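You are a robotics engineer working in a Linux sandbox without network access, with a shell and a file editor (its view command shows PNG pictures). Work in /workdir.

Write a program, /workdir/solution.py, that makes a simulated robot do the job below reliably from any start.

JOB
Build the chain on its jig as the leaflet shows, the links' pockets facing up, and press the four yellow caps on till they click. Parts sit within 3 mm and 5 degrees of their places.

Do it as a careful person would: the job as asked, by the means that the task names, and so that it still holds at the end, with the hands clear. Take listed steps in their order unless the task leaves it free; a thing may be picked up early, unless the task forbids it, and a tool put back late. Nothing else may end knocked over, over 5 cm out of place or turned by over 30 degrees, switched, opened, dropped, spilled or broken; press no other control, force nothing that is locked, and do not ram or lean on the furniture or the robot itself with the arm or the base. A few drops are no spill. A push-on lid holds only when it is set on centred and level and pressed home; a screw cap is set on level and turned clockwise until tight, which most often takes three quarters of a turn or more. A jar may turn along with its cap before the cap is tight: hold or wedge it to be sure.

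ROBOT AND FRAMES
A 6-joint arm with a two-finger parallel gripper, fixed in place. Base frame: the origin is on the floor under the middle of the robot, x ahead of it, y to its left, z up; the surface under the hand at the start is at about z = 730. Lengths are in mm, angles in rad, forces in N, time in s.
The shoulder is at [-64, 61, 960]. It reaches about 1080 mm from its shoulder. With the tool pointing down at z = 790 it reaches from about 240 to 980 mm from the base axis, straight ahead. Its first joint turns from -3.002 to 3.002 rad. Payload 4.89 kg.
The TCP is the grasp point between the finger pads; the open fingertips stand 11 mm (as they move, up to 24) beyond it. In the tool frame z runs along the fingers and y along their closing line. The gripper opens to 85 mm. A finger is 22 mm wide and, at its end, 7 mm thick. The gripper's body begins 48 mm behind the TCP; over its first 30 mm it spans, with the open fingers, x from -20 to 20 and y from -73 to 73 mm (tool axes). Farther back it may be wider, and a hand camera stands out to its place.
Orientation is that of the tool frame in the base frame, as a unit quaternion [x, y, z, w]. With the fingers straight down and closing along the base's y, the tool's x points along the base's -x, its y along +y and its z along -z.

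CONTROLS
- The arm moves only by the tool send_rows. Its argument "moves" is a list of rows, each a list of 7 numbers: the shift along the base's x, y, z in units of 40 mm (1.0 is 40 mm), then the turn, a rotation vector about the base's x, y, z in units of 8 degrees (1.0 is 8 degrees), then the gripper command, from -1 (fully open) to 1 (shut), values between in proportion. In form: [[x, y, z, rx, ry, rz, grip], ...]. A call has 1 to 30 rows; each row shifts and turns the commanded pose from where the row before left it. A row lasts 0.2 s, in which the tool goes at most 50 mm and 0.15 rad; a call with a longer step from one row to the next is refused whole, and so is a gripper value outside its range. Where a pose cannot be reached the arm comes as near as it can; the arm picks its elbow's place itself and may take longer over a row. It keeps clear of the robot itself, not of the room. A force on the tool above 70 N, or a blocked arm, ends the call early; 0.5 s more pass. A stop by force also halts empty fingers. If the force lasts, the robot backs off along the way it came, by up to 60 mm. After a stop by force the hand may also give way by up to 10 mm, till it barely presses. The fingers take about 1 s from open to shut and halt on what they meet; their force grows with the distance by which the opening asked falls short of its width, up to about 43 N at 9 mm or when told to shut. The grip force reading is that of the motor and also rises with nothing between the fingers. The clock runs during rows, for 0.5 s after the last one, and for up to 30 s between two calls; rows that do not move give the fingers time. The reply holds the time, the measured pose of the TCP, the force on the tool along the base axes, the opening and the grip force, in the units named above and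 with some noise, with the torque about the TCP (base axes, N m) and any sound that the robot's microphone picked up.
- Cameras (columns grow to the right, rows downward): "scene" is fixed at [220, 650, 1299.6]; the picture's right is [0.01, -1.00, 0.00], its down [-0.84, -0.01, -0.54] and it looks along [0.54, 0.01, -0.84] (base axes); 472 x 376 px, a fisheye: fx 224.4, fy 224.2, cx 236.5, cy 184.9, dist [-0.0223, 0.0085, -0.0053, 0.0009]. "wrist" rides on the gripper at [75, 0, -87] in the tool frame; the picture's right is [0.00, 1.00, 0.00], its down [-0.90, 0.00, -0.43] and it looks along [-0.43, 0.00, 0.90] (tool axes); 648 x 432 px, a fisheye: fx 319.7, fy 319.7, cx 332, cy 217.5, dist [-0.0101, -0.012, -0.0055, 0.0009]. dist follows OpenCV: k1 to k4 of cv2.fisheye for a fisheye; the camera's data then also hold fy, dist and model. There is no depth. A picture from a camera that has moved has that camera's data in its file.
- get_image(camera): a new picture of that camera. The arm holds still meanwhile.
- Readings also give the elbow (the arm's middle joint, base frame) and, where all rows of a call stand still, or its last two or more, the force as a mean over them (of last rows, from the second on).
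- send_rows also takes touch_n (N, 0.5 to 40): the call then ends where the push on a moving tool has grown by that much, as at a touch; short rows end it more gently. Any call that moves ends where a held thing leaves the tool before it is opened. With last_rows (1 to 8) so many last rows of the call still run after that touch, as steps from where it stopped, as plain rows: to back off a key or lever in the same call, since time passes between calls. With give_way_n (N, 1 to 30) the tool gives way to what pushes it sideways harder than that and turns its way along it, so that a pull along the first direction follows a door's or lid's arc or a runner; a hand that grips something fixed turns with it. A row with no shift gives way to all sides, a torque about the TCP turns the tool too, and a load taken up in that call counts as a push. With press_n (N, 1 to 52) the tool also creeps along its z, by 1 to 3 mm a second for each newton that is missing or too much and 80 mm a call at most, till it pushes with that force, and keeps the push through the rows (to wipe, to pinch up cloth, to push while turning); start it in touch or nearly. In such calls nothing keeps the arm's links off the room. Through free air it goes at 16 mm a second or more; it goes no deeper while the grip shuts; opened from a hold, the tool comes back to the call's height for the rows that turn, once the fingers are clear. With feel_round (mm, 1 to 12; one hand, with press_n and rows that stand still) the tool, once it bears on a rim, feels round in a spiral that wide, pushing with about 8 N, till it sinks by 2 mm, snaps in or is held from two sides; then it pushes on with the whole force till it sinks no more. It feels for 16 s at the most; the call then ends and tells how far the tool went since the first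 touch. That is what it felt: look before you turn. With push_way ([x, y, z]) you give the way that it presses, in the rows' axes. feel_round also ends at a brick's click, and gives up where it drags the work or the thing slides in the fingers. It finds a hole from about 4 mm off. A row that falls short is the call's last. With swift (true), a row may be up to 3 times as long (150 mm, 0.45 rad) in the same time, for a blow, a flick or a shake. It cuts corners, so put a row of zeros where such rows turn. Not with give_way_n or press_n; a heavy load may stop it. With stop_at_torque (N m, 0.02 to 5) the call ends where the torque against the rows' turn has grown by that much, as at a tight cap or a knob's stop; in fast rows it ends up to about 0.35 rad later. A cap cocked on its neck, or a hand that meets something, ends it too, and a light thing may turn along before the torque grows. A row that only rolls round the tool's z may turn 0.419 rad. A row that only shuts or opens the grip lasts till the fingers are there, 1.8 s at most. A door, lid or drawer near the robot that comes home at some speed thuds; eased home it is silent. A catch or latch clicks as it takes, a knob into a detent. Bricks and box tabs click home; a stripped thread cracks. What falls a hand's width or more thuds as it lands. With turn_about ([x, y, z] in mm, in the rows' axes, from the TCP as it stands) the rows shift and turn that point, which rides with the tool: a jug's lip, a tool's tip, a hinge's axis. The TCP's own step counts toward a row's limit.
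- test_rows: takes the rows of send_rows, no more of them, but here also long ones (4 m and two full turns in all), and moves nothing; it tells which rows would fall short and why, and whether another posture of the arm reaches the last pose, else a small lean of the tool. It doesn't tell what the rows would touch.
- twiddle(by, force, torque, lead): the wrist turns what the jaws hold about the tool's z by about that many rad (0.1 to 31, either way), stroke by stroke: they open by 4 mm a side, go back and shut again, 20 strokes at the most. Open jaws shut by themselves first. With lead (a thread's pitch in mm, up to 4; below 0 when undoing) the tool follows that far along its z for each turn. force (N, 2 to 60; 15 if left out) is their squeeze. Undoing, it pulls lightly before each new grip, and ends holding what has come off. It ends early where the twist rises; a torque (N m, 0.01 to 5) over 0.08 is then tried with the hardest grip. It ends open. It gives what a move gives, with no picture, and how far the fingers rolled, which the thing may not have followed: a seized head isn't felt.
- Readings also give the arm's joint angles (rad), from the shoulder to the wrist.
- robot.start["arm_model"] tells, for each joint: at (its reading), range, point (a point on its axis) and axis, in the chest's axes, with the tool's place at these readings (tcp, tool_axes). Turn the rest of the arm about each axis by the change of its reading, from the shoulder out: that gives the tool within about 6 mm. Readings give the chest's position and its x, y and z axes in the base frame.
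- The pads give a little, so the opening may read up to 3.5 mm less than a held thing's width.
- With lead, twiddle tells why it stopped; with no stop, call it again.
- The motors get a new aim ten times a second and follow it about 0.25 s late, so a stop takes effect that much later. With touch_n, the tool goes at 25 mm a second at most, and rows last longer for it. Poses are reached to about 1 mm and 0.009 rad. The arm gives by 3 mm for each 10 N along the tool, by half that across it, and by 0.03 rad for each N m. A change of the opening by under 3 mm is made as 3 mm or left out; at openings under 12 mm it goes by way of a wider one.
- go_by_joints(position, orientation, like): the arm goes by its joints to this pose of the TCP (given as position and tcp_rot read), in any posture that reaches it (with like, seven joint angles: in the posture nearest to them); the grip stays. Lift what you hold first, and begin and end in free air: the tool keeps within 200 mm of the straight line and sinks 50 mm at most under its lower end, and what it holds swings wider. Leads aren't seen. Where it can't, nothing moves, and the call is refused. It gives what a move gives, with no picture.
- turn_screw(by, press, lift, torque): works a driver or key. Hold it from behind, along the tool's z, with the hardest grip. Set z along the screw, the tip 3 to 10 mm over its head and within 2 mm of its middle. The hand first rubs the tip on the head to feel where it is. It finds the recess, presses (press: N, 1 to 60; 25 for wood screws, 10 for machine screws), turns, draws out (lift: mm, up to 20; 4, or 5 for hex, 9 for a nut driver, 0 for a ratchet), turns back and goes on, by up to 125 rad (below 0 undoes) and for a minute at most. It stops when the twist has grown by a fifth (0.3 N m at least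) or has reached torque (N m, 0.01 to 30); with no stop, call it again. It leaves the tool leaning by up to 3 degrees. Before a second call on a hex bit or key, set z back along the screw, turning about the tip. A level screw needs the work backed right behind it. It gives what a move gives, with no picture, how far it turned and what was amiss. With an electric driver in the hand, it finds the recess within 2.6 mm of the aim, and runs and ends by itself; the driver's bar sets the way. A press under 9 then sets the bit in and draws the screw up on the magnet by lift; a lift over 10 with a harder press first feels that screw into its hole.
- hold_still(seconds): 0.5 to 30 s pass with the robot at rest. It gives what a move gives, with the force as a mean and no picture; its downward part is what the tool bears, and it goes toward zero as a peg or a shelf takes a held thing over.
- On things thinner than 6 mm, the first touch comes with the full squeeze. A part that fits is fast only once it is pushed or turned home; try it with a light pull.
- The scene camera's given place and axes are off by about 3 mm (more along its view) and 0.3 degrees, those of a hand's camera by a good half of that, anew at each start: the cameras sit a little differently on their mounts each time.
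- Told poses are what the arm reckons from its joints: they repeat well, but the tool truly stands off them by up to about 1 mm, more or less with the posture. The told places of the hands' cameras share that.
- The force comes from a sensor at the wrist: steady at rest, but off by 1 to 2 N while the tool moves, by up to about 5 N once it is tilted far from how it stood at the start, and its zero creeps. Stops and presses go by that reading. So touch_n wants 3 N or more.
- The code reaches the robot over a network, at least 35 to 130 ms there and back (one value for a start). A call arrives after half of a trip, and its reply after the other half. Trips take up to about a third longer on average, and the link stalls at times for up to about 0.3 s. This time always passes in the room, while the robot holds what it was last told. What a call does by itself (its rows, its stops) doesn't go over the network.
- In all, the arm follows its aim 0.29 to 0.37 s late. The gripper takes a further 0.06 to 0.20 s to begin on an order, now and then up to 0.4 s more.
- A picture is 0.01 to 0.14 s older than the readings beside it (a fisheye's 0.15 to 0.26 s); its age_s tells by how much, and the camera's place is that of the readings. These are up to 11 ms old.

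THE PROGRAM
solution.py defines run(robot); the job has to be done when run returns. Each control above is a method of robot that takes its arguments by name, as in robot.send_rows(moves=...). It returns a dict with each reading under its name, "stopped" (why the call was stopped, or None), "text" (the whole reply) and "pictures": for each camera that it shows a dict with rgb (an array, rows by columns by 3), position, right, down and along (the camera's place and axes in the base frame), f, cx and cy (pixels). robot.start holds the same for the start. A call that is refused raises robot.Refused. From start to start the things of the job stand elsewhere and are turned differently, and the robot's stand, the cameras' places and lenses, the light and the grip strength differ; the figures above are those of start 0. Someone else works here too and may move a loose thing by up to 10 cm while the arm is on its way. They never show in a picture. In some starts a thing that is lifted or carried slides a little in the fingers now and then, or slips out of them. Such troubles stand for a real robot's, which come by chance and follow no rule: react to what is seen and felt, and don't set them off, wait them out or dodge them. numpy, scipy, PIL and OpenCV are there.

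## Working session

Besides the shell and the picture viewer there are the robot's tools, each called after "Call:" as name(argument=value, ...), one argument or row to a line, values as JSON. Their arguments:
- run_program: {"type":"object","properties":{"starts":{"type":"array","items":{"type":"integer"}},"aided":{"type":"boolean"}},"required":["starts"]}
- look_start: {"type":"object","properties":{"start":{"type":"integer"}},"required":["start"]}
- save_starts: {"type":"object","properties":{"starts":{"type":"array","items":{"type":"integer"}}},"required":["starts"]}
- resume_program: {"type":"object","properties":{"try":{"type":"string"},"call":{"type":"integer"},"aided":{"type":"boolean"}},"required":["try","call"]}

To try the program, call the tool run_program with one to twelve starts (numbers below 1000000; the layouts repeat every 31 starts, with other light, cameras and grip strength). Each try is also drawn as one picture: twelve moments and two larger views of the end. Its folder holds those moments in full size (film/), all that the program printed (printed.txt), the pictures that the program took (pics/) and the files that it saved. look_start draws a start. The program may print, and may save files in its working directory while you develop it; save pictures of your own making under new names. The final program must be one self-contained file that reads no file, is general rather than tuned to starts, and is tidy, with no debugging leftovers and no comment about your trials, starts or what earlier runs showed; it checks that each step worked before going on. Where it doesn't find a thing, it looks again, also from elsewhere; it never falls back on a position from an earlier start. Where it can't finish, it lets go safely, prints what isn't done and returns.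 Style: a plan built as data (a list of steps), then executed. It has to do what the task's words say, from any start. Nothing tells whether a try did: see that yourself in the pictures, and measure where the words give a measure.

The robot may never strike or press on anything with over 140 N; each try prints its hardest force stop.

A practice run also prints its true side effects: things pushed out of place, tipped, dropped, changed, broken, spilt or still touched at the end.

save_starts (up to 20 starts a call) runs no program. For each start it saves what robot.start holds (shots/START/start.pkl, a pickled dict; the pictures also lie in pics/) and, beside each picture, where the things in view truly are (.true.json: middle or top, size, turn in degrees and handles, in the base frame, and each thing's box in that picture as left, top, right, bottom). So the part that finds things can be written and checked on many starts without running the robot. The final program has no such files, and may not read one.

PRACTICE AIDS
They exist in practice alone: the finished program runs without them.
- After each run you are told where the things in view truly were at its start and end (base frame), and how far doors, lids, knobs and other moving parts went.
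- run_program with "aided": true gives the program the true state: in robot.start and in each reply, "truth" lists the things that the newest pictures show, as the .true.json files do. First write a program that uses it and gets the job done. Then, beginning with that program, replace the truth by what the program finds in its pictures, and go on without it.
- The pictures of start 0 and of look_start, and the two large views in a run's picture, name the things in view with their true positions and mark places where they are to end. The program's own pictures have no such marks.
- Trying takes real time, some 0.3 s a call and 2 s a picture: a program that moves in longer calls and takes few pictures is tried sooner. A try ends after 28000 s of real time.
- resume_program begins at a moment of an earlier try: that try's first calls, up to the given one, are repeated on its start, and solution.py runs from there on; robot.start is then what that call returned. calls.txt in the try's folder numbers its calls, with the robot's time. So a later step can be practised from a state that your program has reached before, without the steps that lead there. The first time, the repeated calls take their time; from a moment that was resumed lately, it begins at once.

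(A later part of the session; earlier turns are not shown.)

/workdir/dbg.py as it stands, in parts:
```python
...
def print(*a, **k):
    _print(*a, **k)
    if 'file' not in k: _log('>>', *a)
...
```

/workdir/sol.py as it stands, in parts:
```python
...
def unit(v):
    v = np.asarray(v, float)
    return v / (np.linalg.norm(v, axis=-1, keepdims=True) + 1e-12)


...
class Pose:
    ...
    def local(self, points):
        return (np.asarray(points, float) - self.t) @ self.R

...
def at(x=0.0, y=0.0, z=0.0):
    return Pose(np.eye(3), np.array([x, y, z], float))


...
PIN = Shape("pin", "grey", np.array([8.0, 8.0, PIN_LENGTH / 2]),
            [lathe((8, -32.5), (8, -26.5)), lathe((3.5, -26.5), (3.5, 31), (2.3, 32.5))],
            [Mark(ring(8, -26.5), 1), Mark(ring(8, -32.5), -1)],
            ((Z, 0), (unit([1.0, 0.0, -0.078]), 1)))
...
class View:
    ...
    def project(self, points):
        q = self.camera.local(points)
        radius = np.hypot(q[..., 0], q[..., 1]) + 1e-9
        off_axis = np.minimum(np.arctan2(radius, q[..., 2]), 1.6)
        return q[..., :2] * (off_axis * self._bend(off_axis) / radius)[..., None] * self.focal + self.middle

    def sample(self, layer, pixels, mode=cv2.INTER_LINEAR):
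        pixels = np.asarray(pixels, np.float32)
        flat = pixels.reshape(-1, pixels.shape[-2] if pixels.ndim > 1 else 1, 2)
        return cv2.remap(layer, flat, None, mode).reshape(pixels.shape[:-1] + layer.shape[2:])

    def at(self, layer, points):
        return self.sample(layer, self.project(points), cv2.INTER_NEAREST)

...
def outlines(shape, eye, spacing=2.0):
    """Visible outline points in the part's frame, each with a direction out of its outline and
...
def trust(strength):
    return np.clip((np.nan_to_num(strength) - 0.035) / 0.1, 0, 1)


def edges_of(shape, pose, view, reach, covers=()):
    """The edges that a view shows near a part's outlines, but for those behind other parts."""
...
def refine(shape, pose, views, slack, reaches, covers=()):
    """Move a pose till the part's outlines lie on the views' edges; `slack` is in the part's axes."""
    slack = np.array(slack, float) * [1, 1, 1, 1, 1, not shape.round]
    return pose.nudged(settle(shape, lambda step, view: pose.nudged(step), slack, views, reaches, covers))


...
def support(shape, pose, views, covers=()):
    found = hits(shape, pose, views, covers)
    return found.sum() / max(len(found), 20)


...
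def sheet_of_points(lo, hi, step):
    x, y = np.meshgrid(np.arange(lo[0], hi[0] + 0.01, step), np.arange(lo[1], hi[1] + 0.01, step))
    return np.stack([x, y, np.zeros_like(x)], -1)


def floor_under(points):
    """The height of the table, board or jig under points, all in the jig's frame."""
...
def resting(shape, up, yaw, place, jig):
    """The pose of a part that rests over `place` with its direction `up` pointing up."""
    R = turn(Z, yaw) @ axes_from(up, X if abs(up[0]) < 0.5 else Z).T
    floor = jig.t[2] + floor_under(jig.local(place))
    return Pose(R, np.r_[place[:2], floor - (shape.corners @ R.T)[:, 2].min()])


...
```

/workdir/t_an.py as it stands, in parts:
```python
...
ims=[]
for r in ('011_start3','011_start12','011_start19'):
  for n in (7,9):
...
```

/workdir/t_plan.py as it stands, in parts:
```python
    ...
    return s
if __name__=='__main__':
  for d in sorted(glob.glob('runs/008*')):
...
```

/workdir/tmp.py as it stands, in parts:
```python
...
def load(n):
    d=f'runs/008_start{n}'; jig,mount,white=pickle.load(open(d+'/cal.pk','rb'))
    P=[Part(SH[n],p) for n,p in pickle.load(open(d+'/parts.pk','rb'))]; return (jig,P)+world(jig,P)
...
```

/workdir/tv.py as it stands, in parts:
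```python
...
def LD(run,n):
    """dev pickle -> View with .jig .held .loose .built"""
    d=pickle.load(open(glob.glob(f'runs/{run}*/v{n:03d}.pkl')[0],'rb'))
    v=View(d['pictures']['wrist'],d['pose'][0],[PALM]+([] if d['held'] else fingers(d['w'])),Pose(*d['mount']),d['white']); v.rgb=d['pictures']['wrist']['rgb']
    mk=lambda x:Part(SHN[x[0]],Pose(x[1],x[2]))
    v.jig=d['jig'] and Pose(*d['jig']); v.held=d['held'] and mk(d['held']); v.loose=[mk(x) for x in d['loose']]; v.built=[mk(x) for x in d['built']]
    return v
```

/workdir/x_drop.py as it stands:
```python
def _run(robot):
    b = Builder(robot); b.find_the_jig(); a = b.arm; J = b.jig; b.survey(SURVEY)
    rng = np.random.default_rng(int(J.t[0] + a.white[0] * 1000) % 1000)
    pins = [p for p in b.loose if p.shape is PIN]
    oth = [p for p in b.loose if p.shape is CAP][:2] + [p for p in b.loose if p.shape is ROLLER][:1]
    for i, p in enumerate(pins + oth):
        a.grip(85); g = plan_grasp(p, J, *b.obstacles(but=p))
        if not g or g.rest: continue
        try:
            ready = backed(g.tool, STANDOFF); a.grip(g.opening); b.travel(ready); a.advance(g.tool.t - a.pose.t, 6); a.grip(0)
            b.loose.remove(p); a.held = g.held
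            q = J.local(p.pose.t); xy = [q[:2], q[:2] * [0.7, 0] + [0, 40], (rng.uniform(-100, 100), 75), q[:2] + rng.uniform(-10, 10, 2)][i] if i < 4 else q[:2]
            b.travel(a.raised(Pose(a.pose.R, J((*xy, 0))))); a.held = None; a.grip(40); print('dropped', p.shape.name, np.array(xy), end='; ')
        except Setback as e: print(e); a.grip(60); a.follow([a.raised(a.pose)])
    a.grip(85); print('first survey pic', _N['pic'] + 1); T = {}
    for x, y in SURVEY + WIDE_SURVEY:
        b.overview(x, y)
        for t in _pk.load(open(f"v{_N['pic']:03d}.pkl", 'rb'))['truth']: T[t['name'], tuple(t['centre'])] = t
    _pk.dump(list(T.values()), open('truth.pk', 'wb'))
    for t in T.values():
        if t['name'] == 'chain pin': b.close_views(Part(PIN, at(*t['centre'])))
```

View /workdir/pics/a.png

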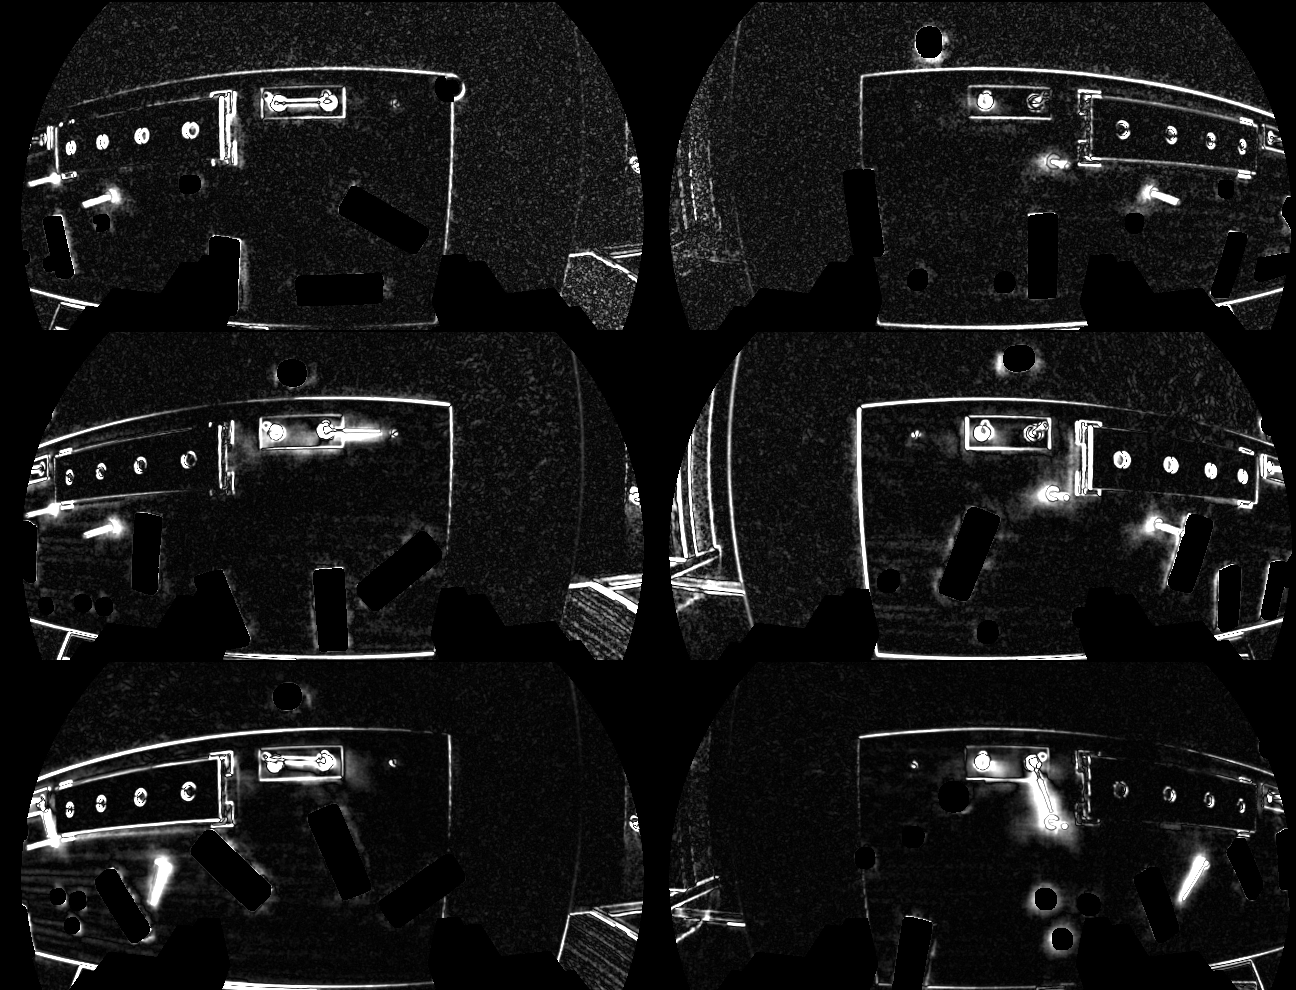

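```bash
cd /workdir && cat > t_pin.py <<'E'
from tv import *
import time,sys
np.set_printoptions(precision=1,suppress=True,linewidth=200)
LY=PIN.rests[1][0]
def edge_field(view,points):
    pixels=view.project(points)
    logs=np.log(view.sample(view.image,pixels)+25)
    dx,dy=(cv2.Sobel(logs,-1,*order) for order in ((1,0),(0,1)))
    thin=cv2.Canny(np.int16(1000*dx),np.int16(1000*dy),150,300,L2gradient=True)>0
    free=view.clear&~cv2.dilate(np.uint8(sum(view.masks.values())>0),np.ones((5,5)))
    thin&=view.sample(free,pixels,cv2.INTER_NEAREST)>0
    return np.dstack([unit(np.dstack([(dx**2-dy**2).sum(2),2*(dx*dy).sum(2)]))*thin[...,None], view.sample(view.clear,pixels,cv2.INTER_NEAREST)])
def cands(views,jig,lo=(-540,-280),hi=(540,250),n=30):
    step=1.5
    points=sheet_of_points(lo,hi,step); 
    fl=floor_under(points); hold=(abs(abs(points[...,0])-227.5)<55)&(abs(points[...,1]+25)<30)
    points[...,2]=cv2.GaussianBlur(fl+4*hold,(0,0),4)+5.5
    F=sum(edge_field(v,jig(points)) for v in views)
    field=cv2.GaussianBlur(np.float32(F[...,:2]/np.maximum(F[...,2:],2)),(0,0),0.7)
    out=[]
    for up,yaws in ((Z,[0]),(LY,range(0,360,9))):
        sc=[]
        for yaw in yaws:
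            R=jig.R.T@resting(PIN,up,yaw,jig.t,jig).R
            p,o,_=outlines(PIN,R.T@Z*1e3,1.0); w=np.ones(len(p))
            if up is not Z:
                w=np.where(abs(o[:,2])>0.7,2.0,1.0)
                ex=np.array([(0,y,z) for y in (-3.5,3.5) for z in np.r_[-60:-36,37:61]]); p=np.r_[p,ex]; o=np.r_[o,ex*0+Y]; w=np.r_[w,-np.ones(len(ex))]
            p,o=p@R.T,o@R.T
            T=np.zeros((85,85,2),np.float32); ij=np.round(p[:,:2]/step).astype(int)+42
            np.add.at(T,(ij[:,1],ij[:,0]),unit(np.c_[o[:,0]**2-o[:,1]**2,2*o[:,0]*o[:,1]])*w[:,None]/w[w>0].sum())
            sc.append(cv2.matchTemplate(cv2.copyMakeBorder(field,42,42,42,42,0),T,cv2.TM_CCORR))
        sc=np.array(sc); best=sc.max(0); which=sc.argmax(0)
        for _ in range(n):
            _,s,_,(c,r)=cv2.minMaxLoc(best); out.append((s,(up,yaws[which[r,c]]),jig(points[r,c])))
            cv2.circle(best,(c,r),4,0,-1)
    return out,field
def sups(pose,vs):
    E=[edges_of(PIN,pose,v,2.0) for v in vs]; p,off,st=(np.concatenate([e[i] for e in E]) for i in (0,3,4))
    h=trust(st)*np.exp(-.5*(off/.9)**2); ok=~np.isnan(st); head=np.hypot(p[:,0],p[:,1])>5
    return np.array([h[ok&head].mean() if (ok&head).any() else 0,h[ok&~head].mean() if (ok&~head).any() else 0])
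if __name__=='__main__':
  for r in ('011_start3','011_start12','011_start19'):
    T=[t for t in pickle.load(open(f'runs/{r}/truth.pk','rb')) if t['name']=='chain pin']
    for ns in ((10,11,12),):
        vs=[LD(r,n) for n in ns]; J=vs[0].jig; t0=time.time(); C,field=cands(vs,J); print(r,ns,round(time.time()-t0,1),'last score %.2f %.2f'%(C[29][0],C[-1][0]))
        R=[]
        for i,(s,(up,yaw),pl) in enumerate(C):
            pose=resting(PIN,up,yaw,pl,J)
            if up is Z:
                pose=refine(PIN,pose,vs,(3,3,3,0,0,0),(4,3,2))
            else: pose=refine(PIN,Pose(pose.R,pl),vs,(3,3,4,5,4,0),(4,3,2))
            t=min(T,key=lambda t:np.linalg.norm(pose.t-t['centre']))
            R.append((sups(pose,vs).min(),i%30,round(s,2),'up' if up is Z else yaw,(100*sups(pose,vs)).round(),J.local(pose.t),pose.t-t['centre'] if np.linalg.norm(pose.t-t['centre'])<15 else '',t['tilt'] if np.linalg.norm(pose.t-t['centre'])<15 else ''))
        for x in sorted(R,key=lambda x:-x[0])[:10]: print('   ',*x[1:])
        print(round(time.time()-t0,1))
E
python3 t_pin.py
```

```text
011_start3 (10, 11, 12) 3.5 last score 0.12 0.15
    6 0.18 up [82. 85.] [46.  74.8  9.5] [ 0.4 -0.2  0.5] 0
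    11 0.17 up [83. 79.] [178.8  41.1   9.8] [0.5 0.  0.7] 0
    0 0.3 135 [72. 67.] [-226.4  -25.8  -14.7] [ 0.5 -1.9 -0.7] 90
    24 0.14 up [58. 79.] [200.6 -24.8   8.1] [ 1.3 -1.  -0.9] 0
    1 0.26 315 [57. 69.] [-230.8  -25.7  -12.6] [-2.4  1.3  1.4] 90
    2 0.26 135 [48. 60.] [-216.2  -24.5  -15.2] [ 8.6 -8.2 -1.3] 90
    4 0.21 225 [52. 47.] [141.4   9.1  -8.3]  
    17 0.17 225 [59. 44.] [136.5   8.7  -1.1]  
    12 0.18 135 [47. 44.] [-216.6  -29.8  -14.8] [  4.7 -11.6  -0.8] 90
    9 0.19 135 [43. 45.] [-216.6  -19.9  -14.5] [11.6 -4.6 -0.5] 90
5.1
011_start12 (10, 11, 12) 3.5 last score 0.11 0.15
    2 0.22 up [82. 81.] [37.7 75.1  9.2] [1.  0.9 0.3] 0
    3 0.2 up [78. 86.] [178.2  41.1   8. ] [ 1.2  0.5 -1. ] 0
    6 0.19 up [64. 83.] [198.6 -24.4   8.3] [-0.8  1.7 -0.6] 0
    0 0.26 135 [54. 54.] [-285.3  -27.1  -19.2] [-2.4  0.5 -4.1] 100
    4 0.21 135 [48. 55.] [-280.   -26.6  -13.7] [ 1.7 -2.9  1.3] 100
    3 0.21 225 [51. 46.] [141.5   9.4  -8.6]  
    25 0.15 306 [45. 45.] [217.  -27.6 -15. ]  
    12 0.19 225 [52. 44.] [-136.2    8.5   -1.6]  
    6 0.2 45 [44. 47.] [141.5  -7.3  -8.8]  
    4 0.2 up [55. 44.] [-254.7  -24.1    9. ]  
5.1
011_start19 (10, 11, 12) 3.5 last score 0.11 0.17
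    8 0.18 up [71. 87.] [179.7  40.1   9.2] [-0.6 -1.4  0.2] 0
    14 0.19 315 [70. 60.] [-221.9  -26.4  -14.3] [ 1.9  1.2 -0.3] 90
    1 0.25 up [70. 56.] [-199.1  -25.4    9.4]  
    0 0.28 306 [55. 66.] [-229.6  -28.7  -14.3] [-5.2  5.1 -0.3] 90
    2 0.26 126 [55. 67.] [-216.5  -30.3  -14.9] [ 2.9 -5.4 -0.9] 90
    21 0.18 63 [60. 53.] [192.    0.7 -16.2] [ 0.2 -0.9 -2.2] 90
    3 0.25 18 [70. 51.] [-32.1 109.2 -17.3] [-0.1 -1.6  0.7] 95
    5 0.22 45 [49. 52.] [193.7  -9.  -15. ] [-5.5 -8.9 -1. ] 90
    11 0.2 18 [47. 59.] [-37.3 111.9 -20.2] [-1.8  4.  -2.2] 95
    17 0.18 225 [54. 45.] [136.3   8.7  -0.9]  
5.1
```

```bash
cd /workdir
grep -v '^      c' runs/009_start2/log.txt | grep -E 'do ===|= pick|= inspect|>>|verify' | cut -c1-110 | head -90; grep -B3 -A3 'left the tool' runs/009_start2/log.txt | cut -c1-250 | head -30
```

```text
  do ===== pin 1 into its socket real 20
  = pick [-0.2 -0.  27.4] pitch -0.0 roll 0.0
  = inspect 0.6657747344190642 [-1.  -0.  27.3] pitch 0.0 roll 0.0
  = verify off [-0.1 -0.1 -0. ] sup 0.70
  do ===== pin 2 into its socket real 79
  = pick [-0.3 -0.  28.1] pitch -0.0 roll 0.0
  = inspect 0.6643637691606362 [-1.   0.1 28. ] pitch 0.1 roll 0.1
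  = verify off [-0.1 -0.4 -0. ] sup 0.71
  do ===== pin 3 into its socket real 113
  = pick [-0.4  0.  27.4] pitch -0.0 roll -0.0
  = inspect 0.7177944641373741 [-0.  -0.  27.4] pitch 0.1 roll 0.0
  = verify off [-0.1  0.3 -0. ] sup 0.68
  do ===== pin 4 into its socket real 149
  = pick [ 0.2  0.  27.2] pitch 0.0 roll -0.0
  = inspect 0.7109890928160066 [-0.4 -0.1 27. ] pitch -0.0 roll -0.0
  = verify off [ 0.5 -0.3  0. ] sup 0.69
  do ===== lower blue link onto pins 1 and 2 real 174
>> lower blue link onto pins 1 and 2: the fingers missed the blue link
  = pick [ 3.9  0.  23.1] pitch 0.0 roll -0.0
>> lower blue link onto pins 1 and 2: the blue link slipped out of the fingers
  = pick [-0.2  0.  17. ] pitch -0.0 roll -0.0
>> lower blue link onto pins 1 and 2: the blue link slipped out of the fingers
  = pick [ 0.2  0.  17.6] pitch 0.0 roll -0.0
  = inspect 0.8130137362104705 [-0.1 -0.1 19.6] pitch 0.0 roll -0.0
  = verify off [-0.1  0.2 -0.4] sup 0.73
  do ===== lower blue link onto pins 3 and 4 real 351
  = pick [-0.2 -0.  17.4] pitch 0.0 roll 0.0
  = inspect 0.8047039760985564 [-0.7 -0.1 17.2] pitch 0.5 roll 0.0
  = verify off [ 0.3  0.1 -0.5] sup 0.72
  do ===== roller onto pin 1 real 381
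  = pick [ 0.  -0.  17.8] pitch -0.0 roll 0.0
  = inspect 0.6442779381229179 [-0.3 -0.  17.8] pitch -0.1 roll -0.0
  = verify off [-0.1  0.9 -0.2] sup 0.67
  do ===== roller onto pin 4 real 413
  = pick [ 0.7 -0.  17.6] pitch -0.0 roll -0.0
  = inspect 0.6813989459121945 [ 0.3 -0.  18.1] pitch 2.2 roll 0.0
  = verify off [-0.3  0.5 -0.2] sup 0.67
  do ===== red link onto pins 2 and 3 real 451
  = pick [-0.3  0.  18.3] pitch -0.0 roll -0.0
  = inspect 0.7593012638400419 [-0.6  0.3 19. ] pitch 0.4 roll 0.1
  = verify off [ 0.8  0.6 -0.6] sup 0.72
  do ===== upper blue link onto pins 1 and 2 real 480
  = pick [-0.   0.  16.8] pitch -0.0 roll -0.0
  = inspect 0.8326042915998588 [ 0.3 -0.1 17.3] pitch 0.5 roll -0.0
  = verify off [-0.4  0.2 -0.5] sup 0.76
  do ===== upper blue link onto pins 3 and 4 real 514
  = pick [-0.1  0.  17.4] pitch -0.0 roll 0.0
  = inspect 0.8373435363709862 [ 0.1 -0.1 18. ] pitch 0.4 roll -0.0
  = verify off [-0.4 -0.3 -0.5] sup 0.75
  do ===== cap onto pin 1 real 569
  = pick [ 0.2 -0.  19.3] pitch -0.0 roll 0.0
  = inspect 0.8574017761482153 [-1.   0.  19.3] pitch -0.1 roll 0.0
  = verify off [-0.6  1.1 -0.1] sup 0.95
  do ===== cap onto pin 2 real 654
  = pick [ 0.1  0.  18.7] pitch 0.0 roll 0.0
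  = inspect 0.8526734905608103 [-0.6 -0.  21.3] pitch 3.8 roll -0.0
  = verify off [-0.7  0.6 -0.1] sup 0.96
  do ===== cap onto pin 3 real 736
  = pick [-0.  -0.  20.9] pitch -7.5 roll 0.0
  = pick [ 0.2 -0.  18.9] pitch 0.0 roll -0.0
  = inspect 0.7889900122988409 [-1.5 -0.  18.4] pitch 0.1 roll 0.0
  = verify off [-0.5  0.4 -0.1] sup 0.93
  do ===== cap onto pin 4 real 856
  = pick [-0.1 -0.  19. ] pitch 0.0 roll -0.0
  = inspect 0.8667658269850582 [-0.5 -0.  20.4] pitch 1.3 roll 0.0
  = verify off [-0.5  0.7 -0.1] sup 0.93
      c147 t254 n2 d[0. 0. 0.]  -> [ 10.7 170.4   7.5] w31.7 F[0.0, 0.1, 1.1] mean force: [0.04, 0.62, 1.55]
      keys {"joints allow a turn about the tool's z of": [2.967, -2.967], 'mean force': [0.04, 0.62, 1.55]}
  = pick [ 3.9  0.  23.1] pitch 0.0 roll -0.0
      c148 t256 n18 d[-120.4  -14.6  100.7]  -> [  7.3 165.1 108. ] w0.0 F[1.2, 0.8, -0.1] stopped in row 5: the held thing left the tool; the commanded pose is now the measured one
      keys {"joints allow a turn about the tool's z of": [2.967, -2.967], 'stopped in row 5': 'the held thing left the tool; the commanded pose is now the measured one'}
>> lower blue link onto pins 1 and 2: the blue link slipped out of the fingers
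      c149 t257 n2 d[0. 0. 0.]  -> [  7.2 165.  108.1] w13.9 F[1.0, 0.5, 0.5] mean force: [1.03, 0.54, 0.43]
      keys {"joints allow a turn about the tool's z of": [2.967, -2.967], 'mean force': [1.03, 0.54, 0.43]}
--
      c168 t305 n2 d[0. 0. 0.]  -> [ 17.4 169.4   1.1] w31.7 F[0.1, 1.0, 0.6] mean force: [0.48, 1.07, 0.95]
      keys {"joints allow a turn about the tool's z of": [2.967, -2.967], 'mean force': [0.48, 1.07, 0.95]}
  = pick [-0.2  0.  17. ] pitch -0.0 roll -0.0
      c169 t306 n18 d[-127.2   -6.3  101. ]  -> [ 17.3 169.6 102.6] w0.0 F[0.5, -0.3, 0.6] stopped in row 4: the held thing left the tool; the commanded pose is now the measured one
      keys {"joints allow a turn about the tool's z of": [2.967, -2.967], 'stopped in row 4': 'the held thing left the tool; the commanded pose is now the measured one'}
>> lower blue link onto pins 1 and 2: the blue link slipped out of the fingers
      c170 t308 n2 d[0. 0. 0.]  -> [ 17.2 169.6 102.6] w13.9 F[0.5, -0.1, 0.4] mean force: [0.59, -0.03, 0.39]
      keys {"joints allow a turn about the tool's z of": [2.967, -2.967], 'mean force': [0.59, -0.03, 0.39]}
```

```bash
cd /workdir && grep -v 'keys {' runs/009_start2/log.txt | grep -A12 -B4 'press_n' | cut -c1-260 | sed -n 1,18p; grep -h "heard" runs/009_start2/log.txt | cut -c1-330 | head -8
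```

```text
  = inspect 0.8574017761482153 [-1.   0.  19.3] pitch -0.1 roll 0.0
      c339 t605 n5 d[-53.8 -51.8 -15.7]  -> [-103.3    0.1   88.2] w17.5 F[0.2, 0.9, 0.7] 
      c340 t607 n2 d[ 0.  0. -1.]  -> [-103.2    0.2   87.1] w17.5 F[0.3, 0.6, 0.0] 
      c341 t608 n1 d[  0.    0.  -15.8] {'touch_n': 6} -> [-102.7    0.6   74.6] w17.5 F[0.4, 0.3, 2.4] stopped in row 1: TOUCH
      c342 t613 n20 d[0. 0. 0.] {'press_n': 35} -> [-103.     1.4   71.4] w17.5 F[-2.2, -3.3, 34.7] mean force: [-1.77, -2.88, 31.36] heard: snap
  let_go cap[-102.     1.5   52.1]T0
      c343 t615 n2 d[0. 0. 0.]  -> [-103.1    1.5   71.6] w31.2 F[0.0, 0.1, 0.4] mean force: [-0.03, 0.08, 0.56]
      c344 t616 n2 d[-0.2 -0.  35. ]  -> [-103.5   -0.4   89.8] w31.2 F[0.3, -0.1, 0.5] 
      c345 t618 n4 d[ 8.4 -7.9 25.2]  -> [-92.    0.5 115.1] w31.2 F[0.5, 0.9, 0.1] 
      c346 pic v087
  = verify off [-0.6  1.1 -0.1] sup 0.95
  do ===== cap onto pin 2 real 654
      c347 t620 n2 d[0. 0. 0.]  -> [-92.1   0.5 115. ] w85.2 F[0.6, 0.9, 1.3] mean force: [0.74, 0.83, 0.84]
  measure cap[134.4 175.8 -17. ]T0
      c348 t623 n11 d[218.2 -19.6 -20. ]  -> [ 76.8 140.6  95. ] w85.2 F[-0.5, 0.5, 1.3] 
      c349 pic v088
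      c350 t626 n5 d[110.9 -66.6   0. ]  -> [201.  171.7  95. ] w85.2 F[-0.1, 0.7, 0.2] 
--
      c342 t613 n20 d[0. 0. 0.] {'press_n': 35} -> [-103.     1.4   71.4] w17.5 F[-2.2, -3.3, 34.7] mean force: [-1.77, -2.88, 31.36] heard: snap
      keys {"joints allow a turn about the tool's z of": [1.396, -4.538], 'mean force': [-1.77, -2.88, 31.36], 'heard': 'snap'}
      c362 t652 n20 d[0. 0. 0.] {'press_n': 35} -> [-33.5   1.   71.7] w18.0 F[-3.8, -3.8, 34.0] mean force: [-3.33, -3.5, 31.02] heard: snap
      keys {"joints allow a turn about the tool's z of": [1.571, -4.363], 'mean force': [-3.33, -3.5, 31.02], 'heard': 'snap'}
      c400 t727 n20 d[0. 0. 0.] {'press_n': 35} -> [32.8  0.1 71.3] w17.5 F[-1.8, -4.7, 34.9] mean force: [-1.63, -4.22, 31.95] heard: snap
      keys {"joints allow a turn about the tool's z of": [1.571, -4.363], 'mean force': [-1.63, -4.22, 31.95], 'heard': 'snap'}
      c421 t767 n20 d[0. 0. 0.] {'press_n': 35} -> [102.3   1.   71.4] w18.0 F[-3.7, -3.2, 34.8] mean force: [-3.28, -2.86, 31.25] heard: snap
      keys {"joints allow a turn about the tool's z of": [1.745, -4.189], 'mean force': [-3.28, -2.86, 31.25], 'heard': 'snap'}
```

```bash
cd /workdir && grep -v 'keys {' runs/009_start2/log.txt | grep -A2 -B1 'let_go' | cut -c1-150 | awk 'NR<=10 || NR>55' ; sed -n 343,347p runs/009_start2/calls.txt | cut -c1-300
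```

```text
      c36 t73 n1 d[  0.    0.  -15.3] {'touch_n': 6} -> [-102.4    0.1   51.6] w6.7 F[0.4, 0.1, 1.3] stopped in row 1: TOUCH
  let_go pin[-101.5    0.    24.3]T0
      c37 t74 n2 d[0. 0. 0.]  -> [-102.3   -0.    51.6] w20.9 F[0.2, 0.1, 0.8] mean force: [0.17, 0.12, 0.78]
      c38 t75 n2 d[ 0.1 -0.1 35. ]  -> [-102.5   -0.    86.6] w20.9 F[0.0, 0.4, 0.2] 
--
      c59 t108 n1 d[  0.    0.  -15.4] {'touch_n': 6} -> [-34.9  -0.5  52.4] w6.7 F[0.7, 0.4, 1.0] stopped in row 1: TOUCH
  let_go pin[-33.8  -0.3  24.4]T0
      c60 t110 n2 d[0. 0. 0.]  -> [-34.9  -0.5  52.5] w20.9 F[0.5, 0.7, 0.7] mean force: [0.83, 0.73, 0.86]
      c61 t111 n2 d[-0.  -0.1 35. ]  -> [-34.9  -0.5  87.6] w20.9 F[0.5, 0.3, -0.6] 
--
      c342 t613 n20 d[0. 0. 0.] {'press_n': 35} -> [-103.     1.4   71.4] w17.5 F[-2.2, -3.3, 34.7] mean force: [-1.77, -2.88, 31.36] heard: snap
  let_go cap[-102.     1.5   52.1]T0
      c343 t615 n2 d[0. 0. 0.]  -> [-103.1    1.5   71.6] w31.2 F[0.0, 0.1, 0.4] mean force: [-0.03, 0.08, 0.56]
      c344 t616 n2 d[-0.2 -0.  35. ]  -> [-103.5   -0.4   89.8] w31.2 F[0.3, -0.1, 0.5] 
--
      c362 t652 n20 d[0. 0. 0.] {'press_n': 35} -> [-33.5   1.   71.7] w18.0 F[-3.8, -3.8, 34.0] mean force: [-3.33, -3.5, 31.02] heard: snap
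  let_go cap[-34.2   1.1  50.3]T1
      c363 t654 n2 d[0. 0. 0.]  -> [-33.5   1.2  71.9] w31.9 F[0.4, 0.5, 0.9] mean force: [0.39, 0.41, 0.82]
      c364 t655 n2 d[ 1.3 -1.5 34.9]  -> [-32.    0.8  90.6] w31.9 F[0.2, 1.6, 0.2] 
--
      c381 t690 n1 d[ -1.5   1.3 -14. ] {'touch_n': 4} -> [-237.1  120.2    3.7] w17.5 F[0.3, 1.6, 0.2] 
  let_go cap[-239.8  119.9  -17.1]T0
      c382 t692 n2 d[0. 0. 0.]  -> [-237.3  120.2    3.7] w31.9 F[0.2, 1.1, 0.8] mean force: [0.24, 1.18, 0.62]
      c383 t693 n2 d[ 3.5 -2.9 34.7]  -> [-232.4  120.7   38.4] w31.9 F[0.1, 1.2, -0.2] 
--
      c400 t727 n20 d[0. 0. 0.] {'press_n': 35} -> [32.8  0.1 71.3] w17.5 F[-1.8, -4.7, 34.9] mean force: [-1.63, -4.22, 31.95] heard: snap
  let_go cap[34.3  0.2 52.8]T0
      c401 t729 n2 d[0. 0. 0.]  -> [32.9  0.1 71.4] w31.2 F[1.5, 0.6, 1.9] mean force: [1.43, 0.29, 1.84]
      c402 t730 n2 d[-0.  -0.1 35. ]  -> [31.9 -0.6 90.2] w31.2 F[0.8, 0.9, -0.2] 
--
      c421 t767 n20 d[0. 0. 0.] {'press_n': 35} -> [102.3   1.   71.4] w18.0 F[-3.7, -3.2, 34.8] mean force: [-3.28, -2.86, 31.25] heard: snap
  let_go cap[102.6   1.1  51. ]T1
      c422 t770 n2 d[0. 0. 0.]  -> [102.3   1.   71.6] w31.9 F[0.7, 0.7, 0.9] mean force: [0.74, 0.44, 0.84]
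      c423 t771 n2 d[ 0.2 -0.4 35. ]  -> [102.   -0.1  90.6] w31.9 F[0.9, -0.3, 0.4] 
343 615.4 s send_rows
344 616.5 s send_rows
345 618.1 s send_rows
346 618.2 s get_image
347 620.2 s send_rows
```

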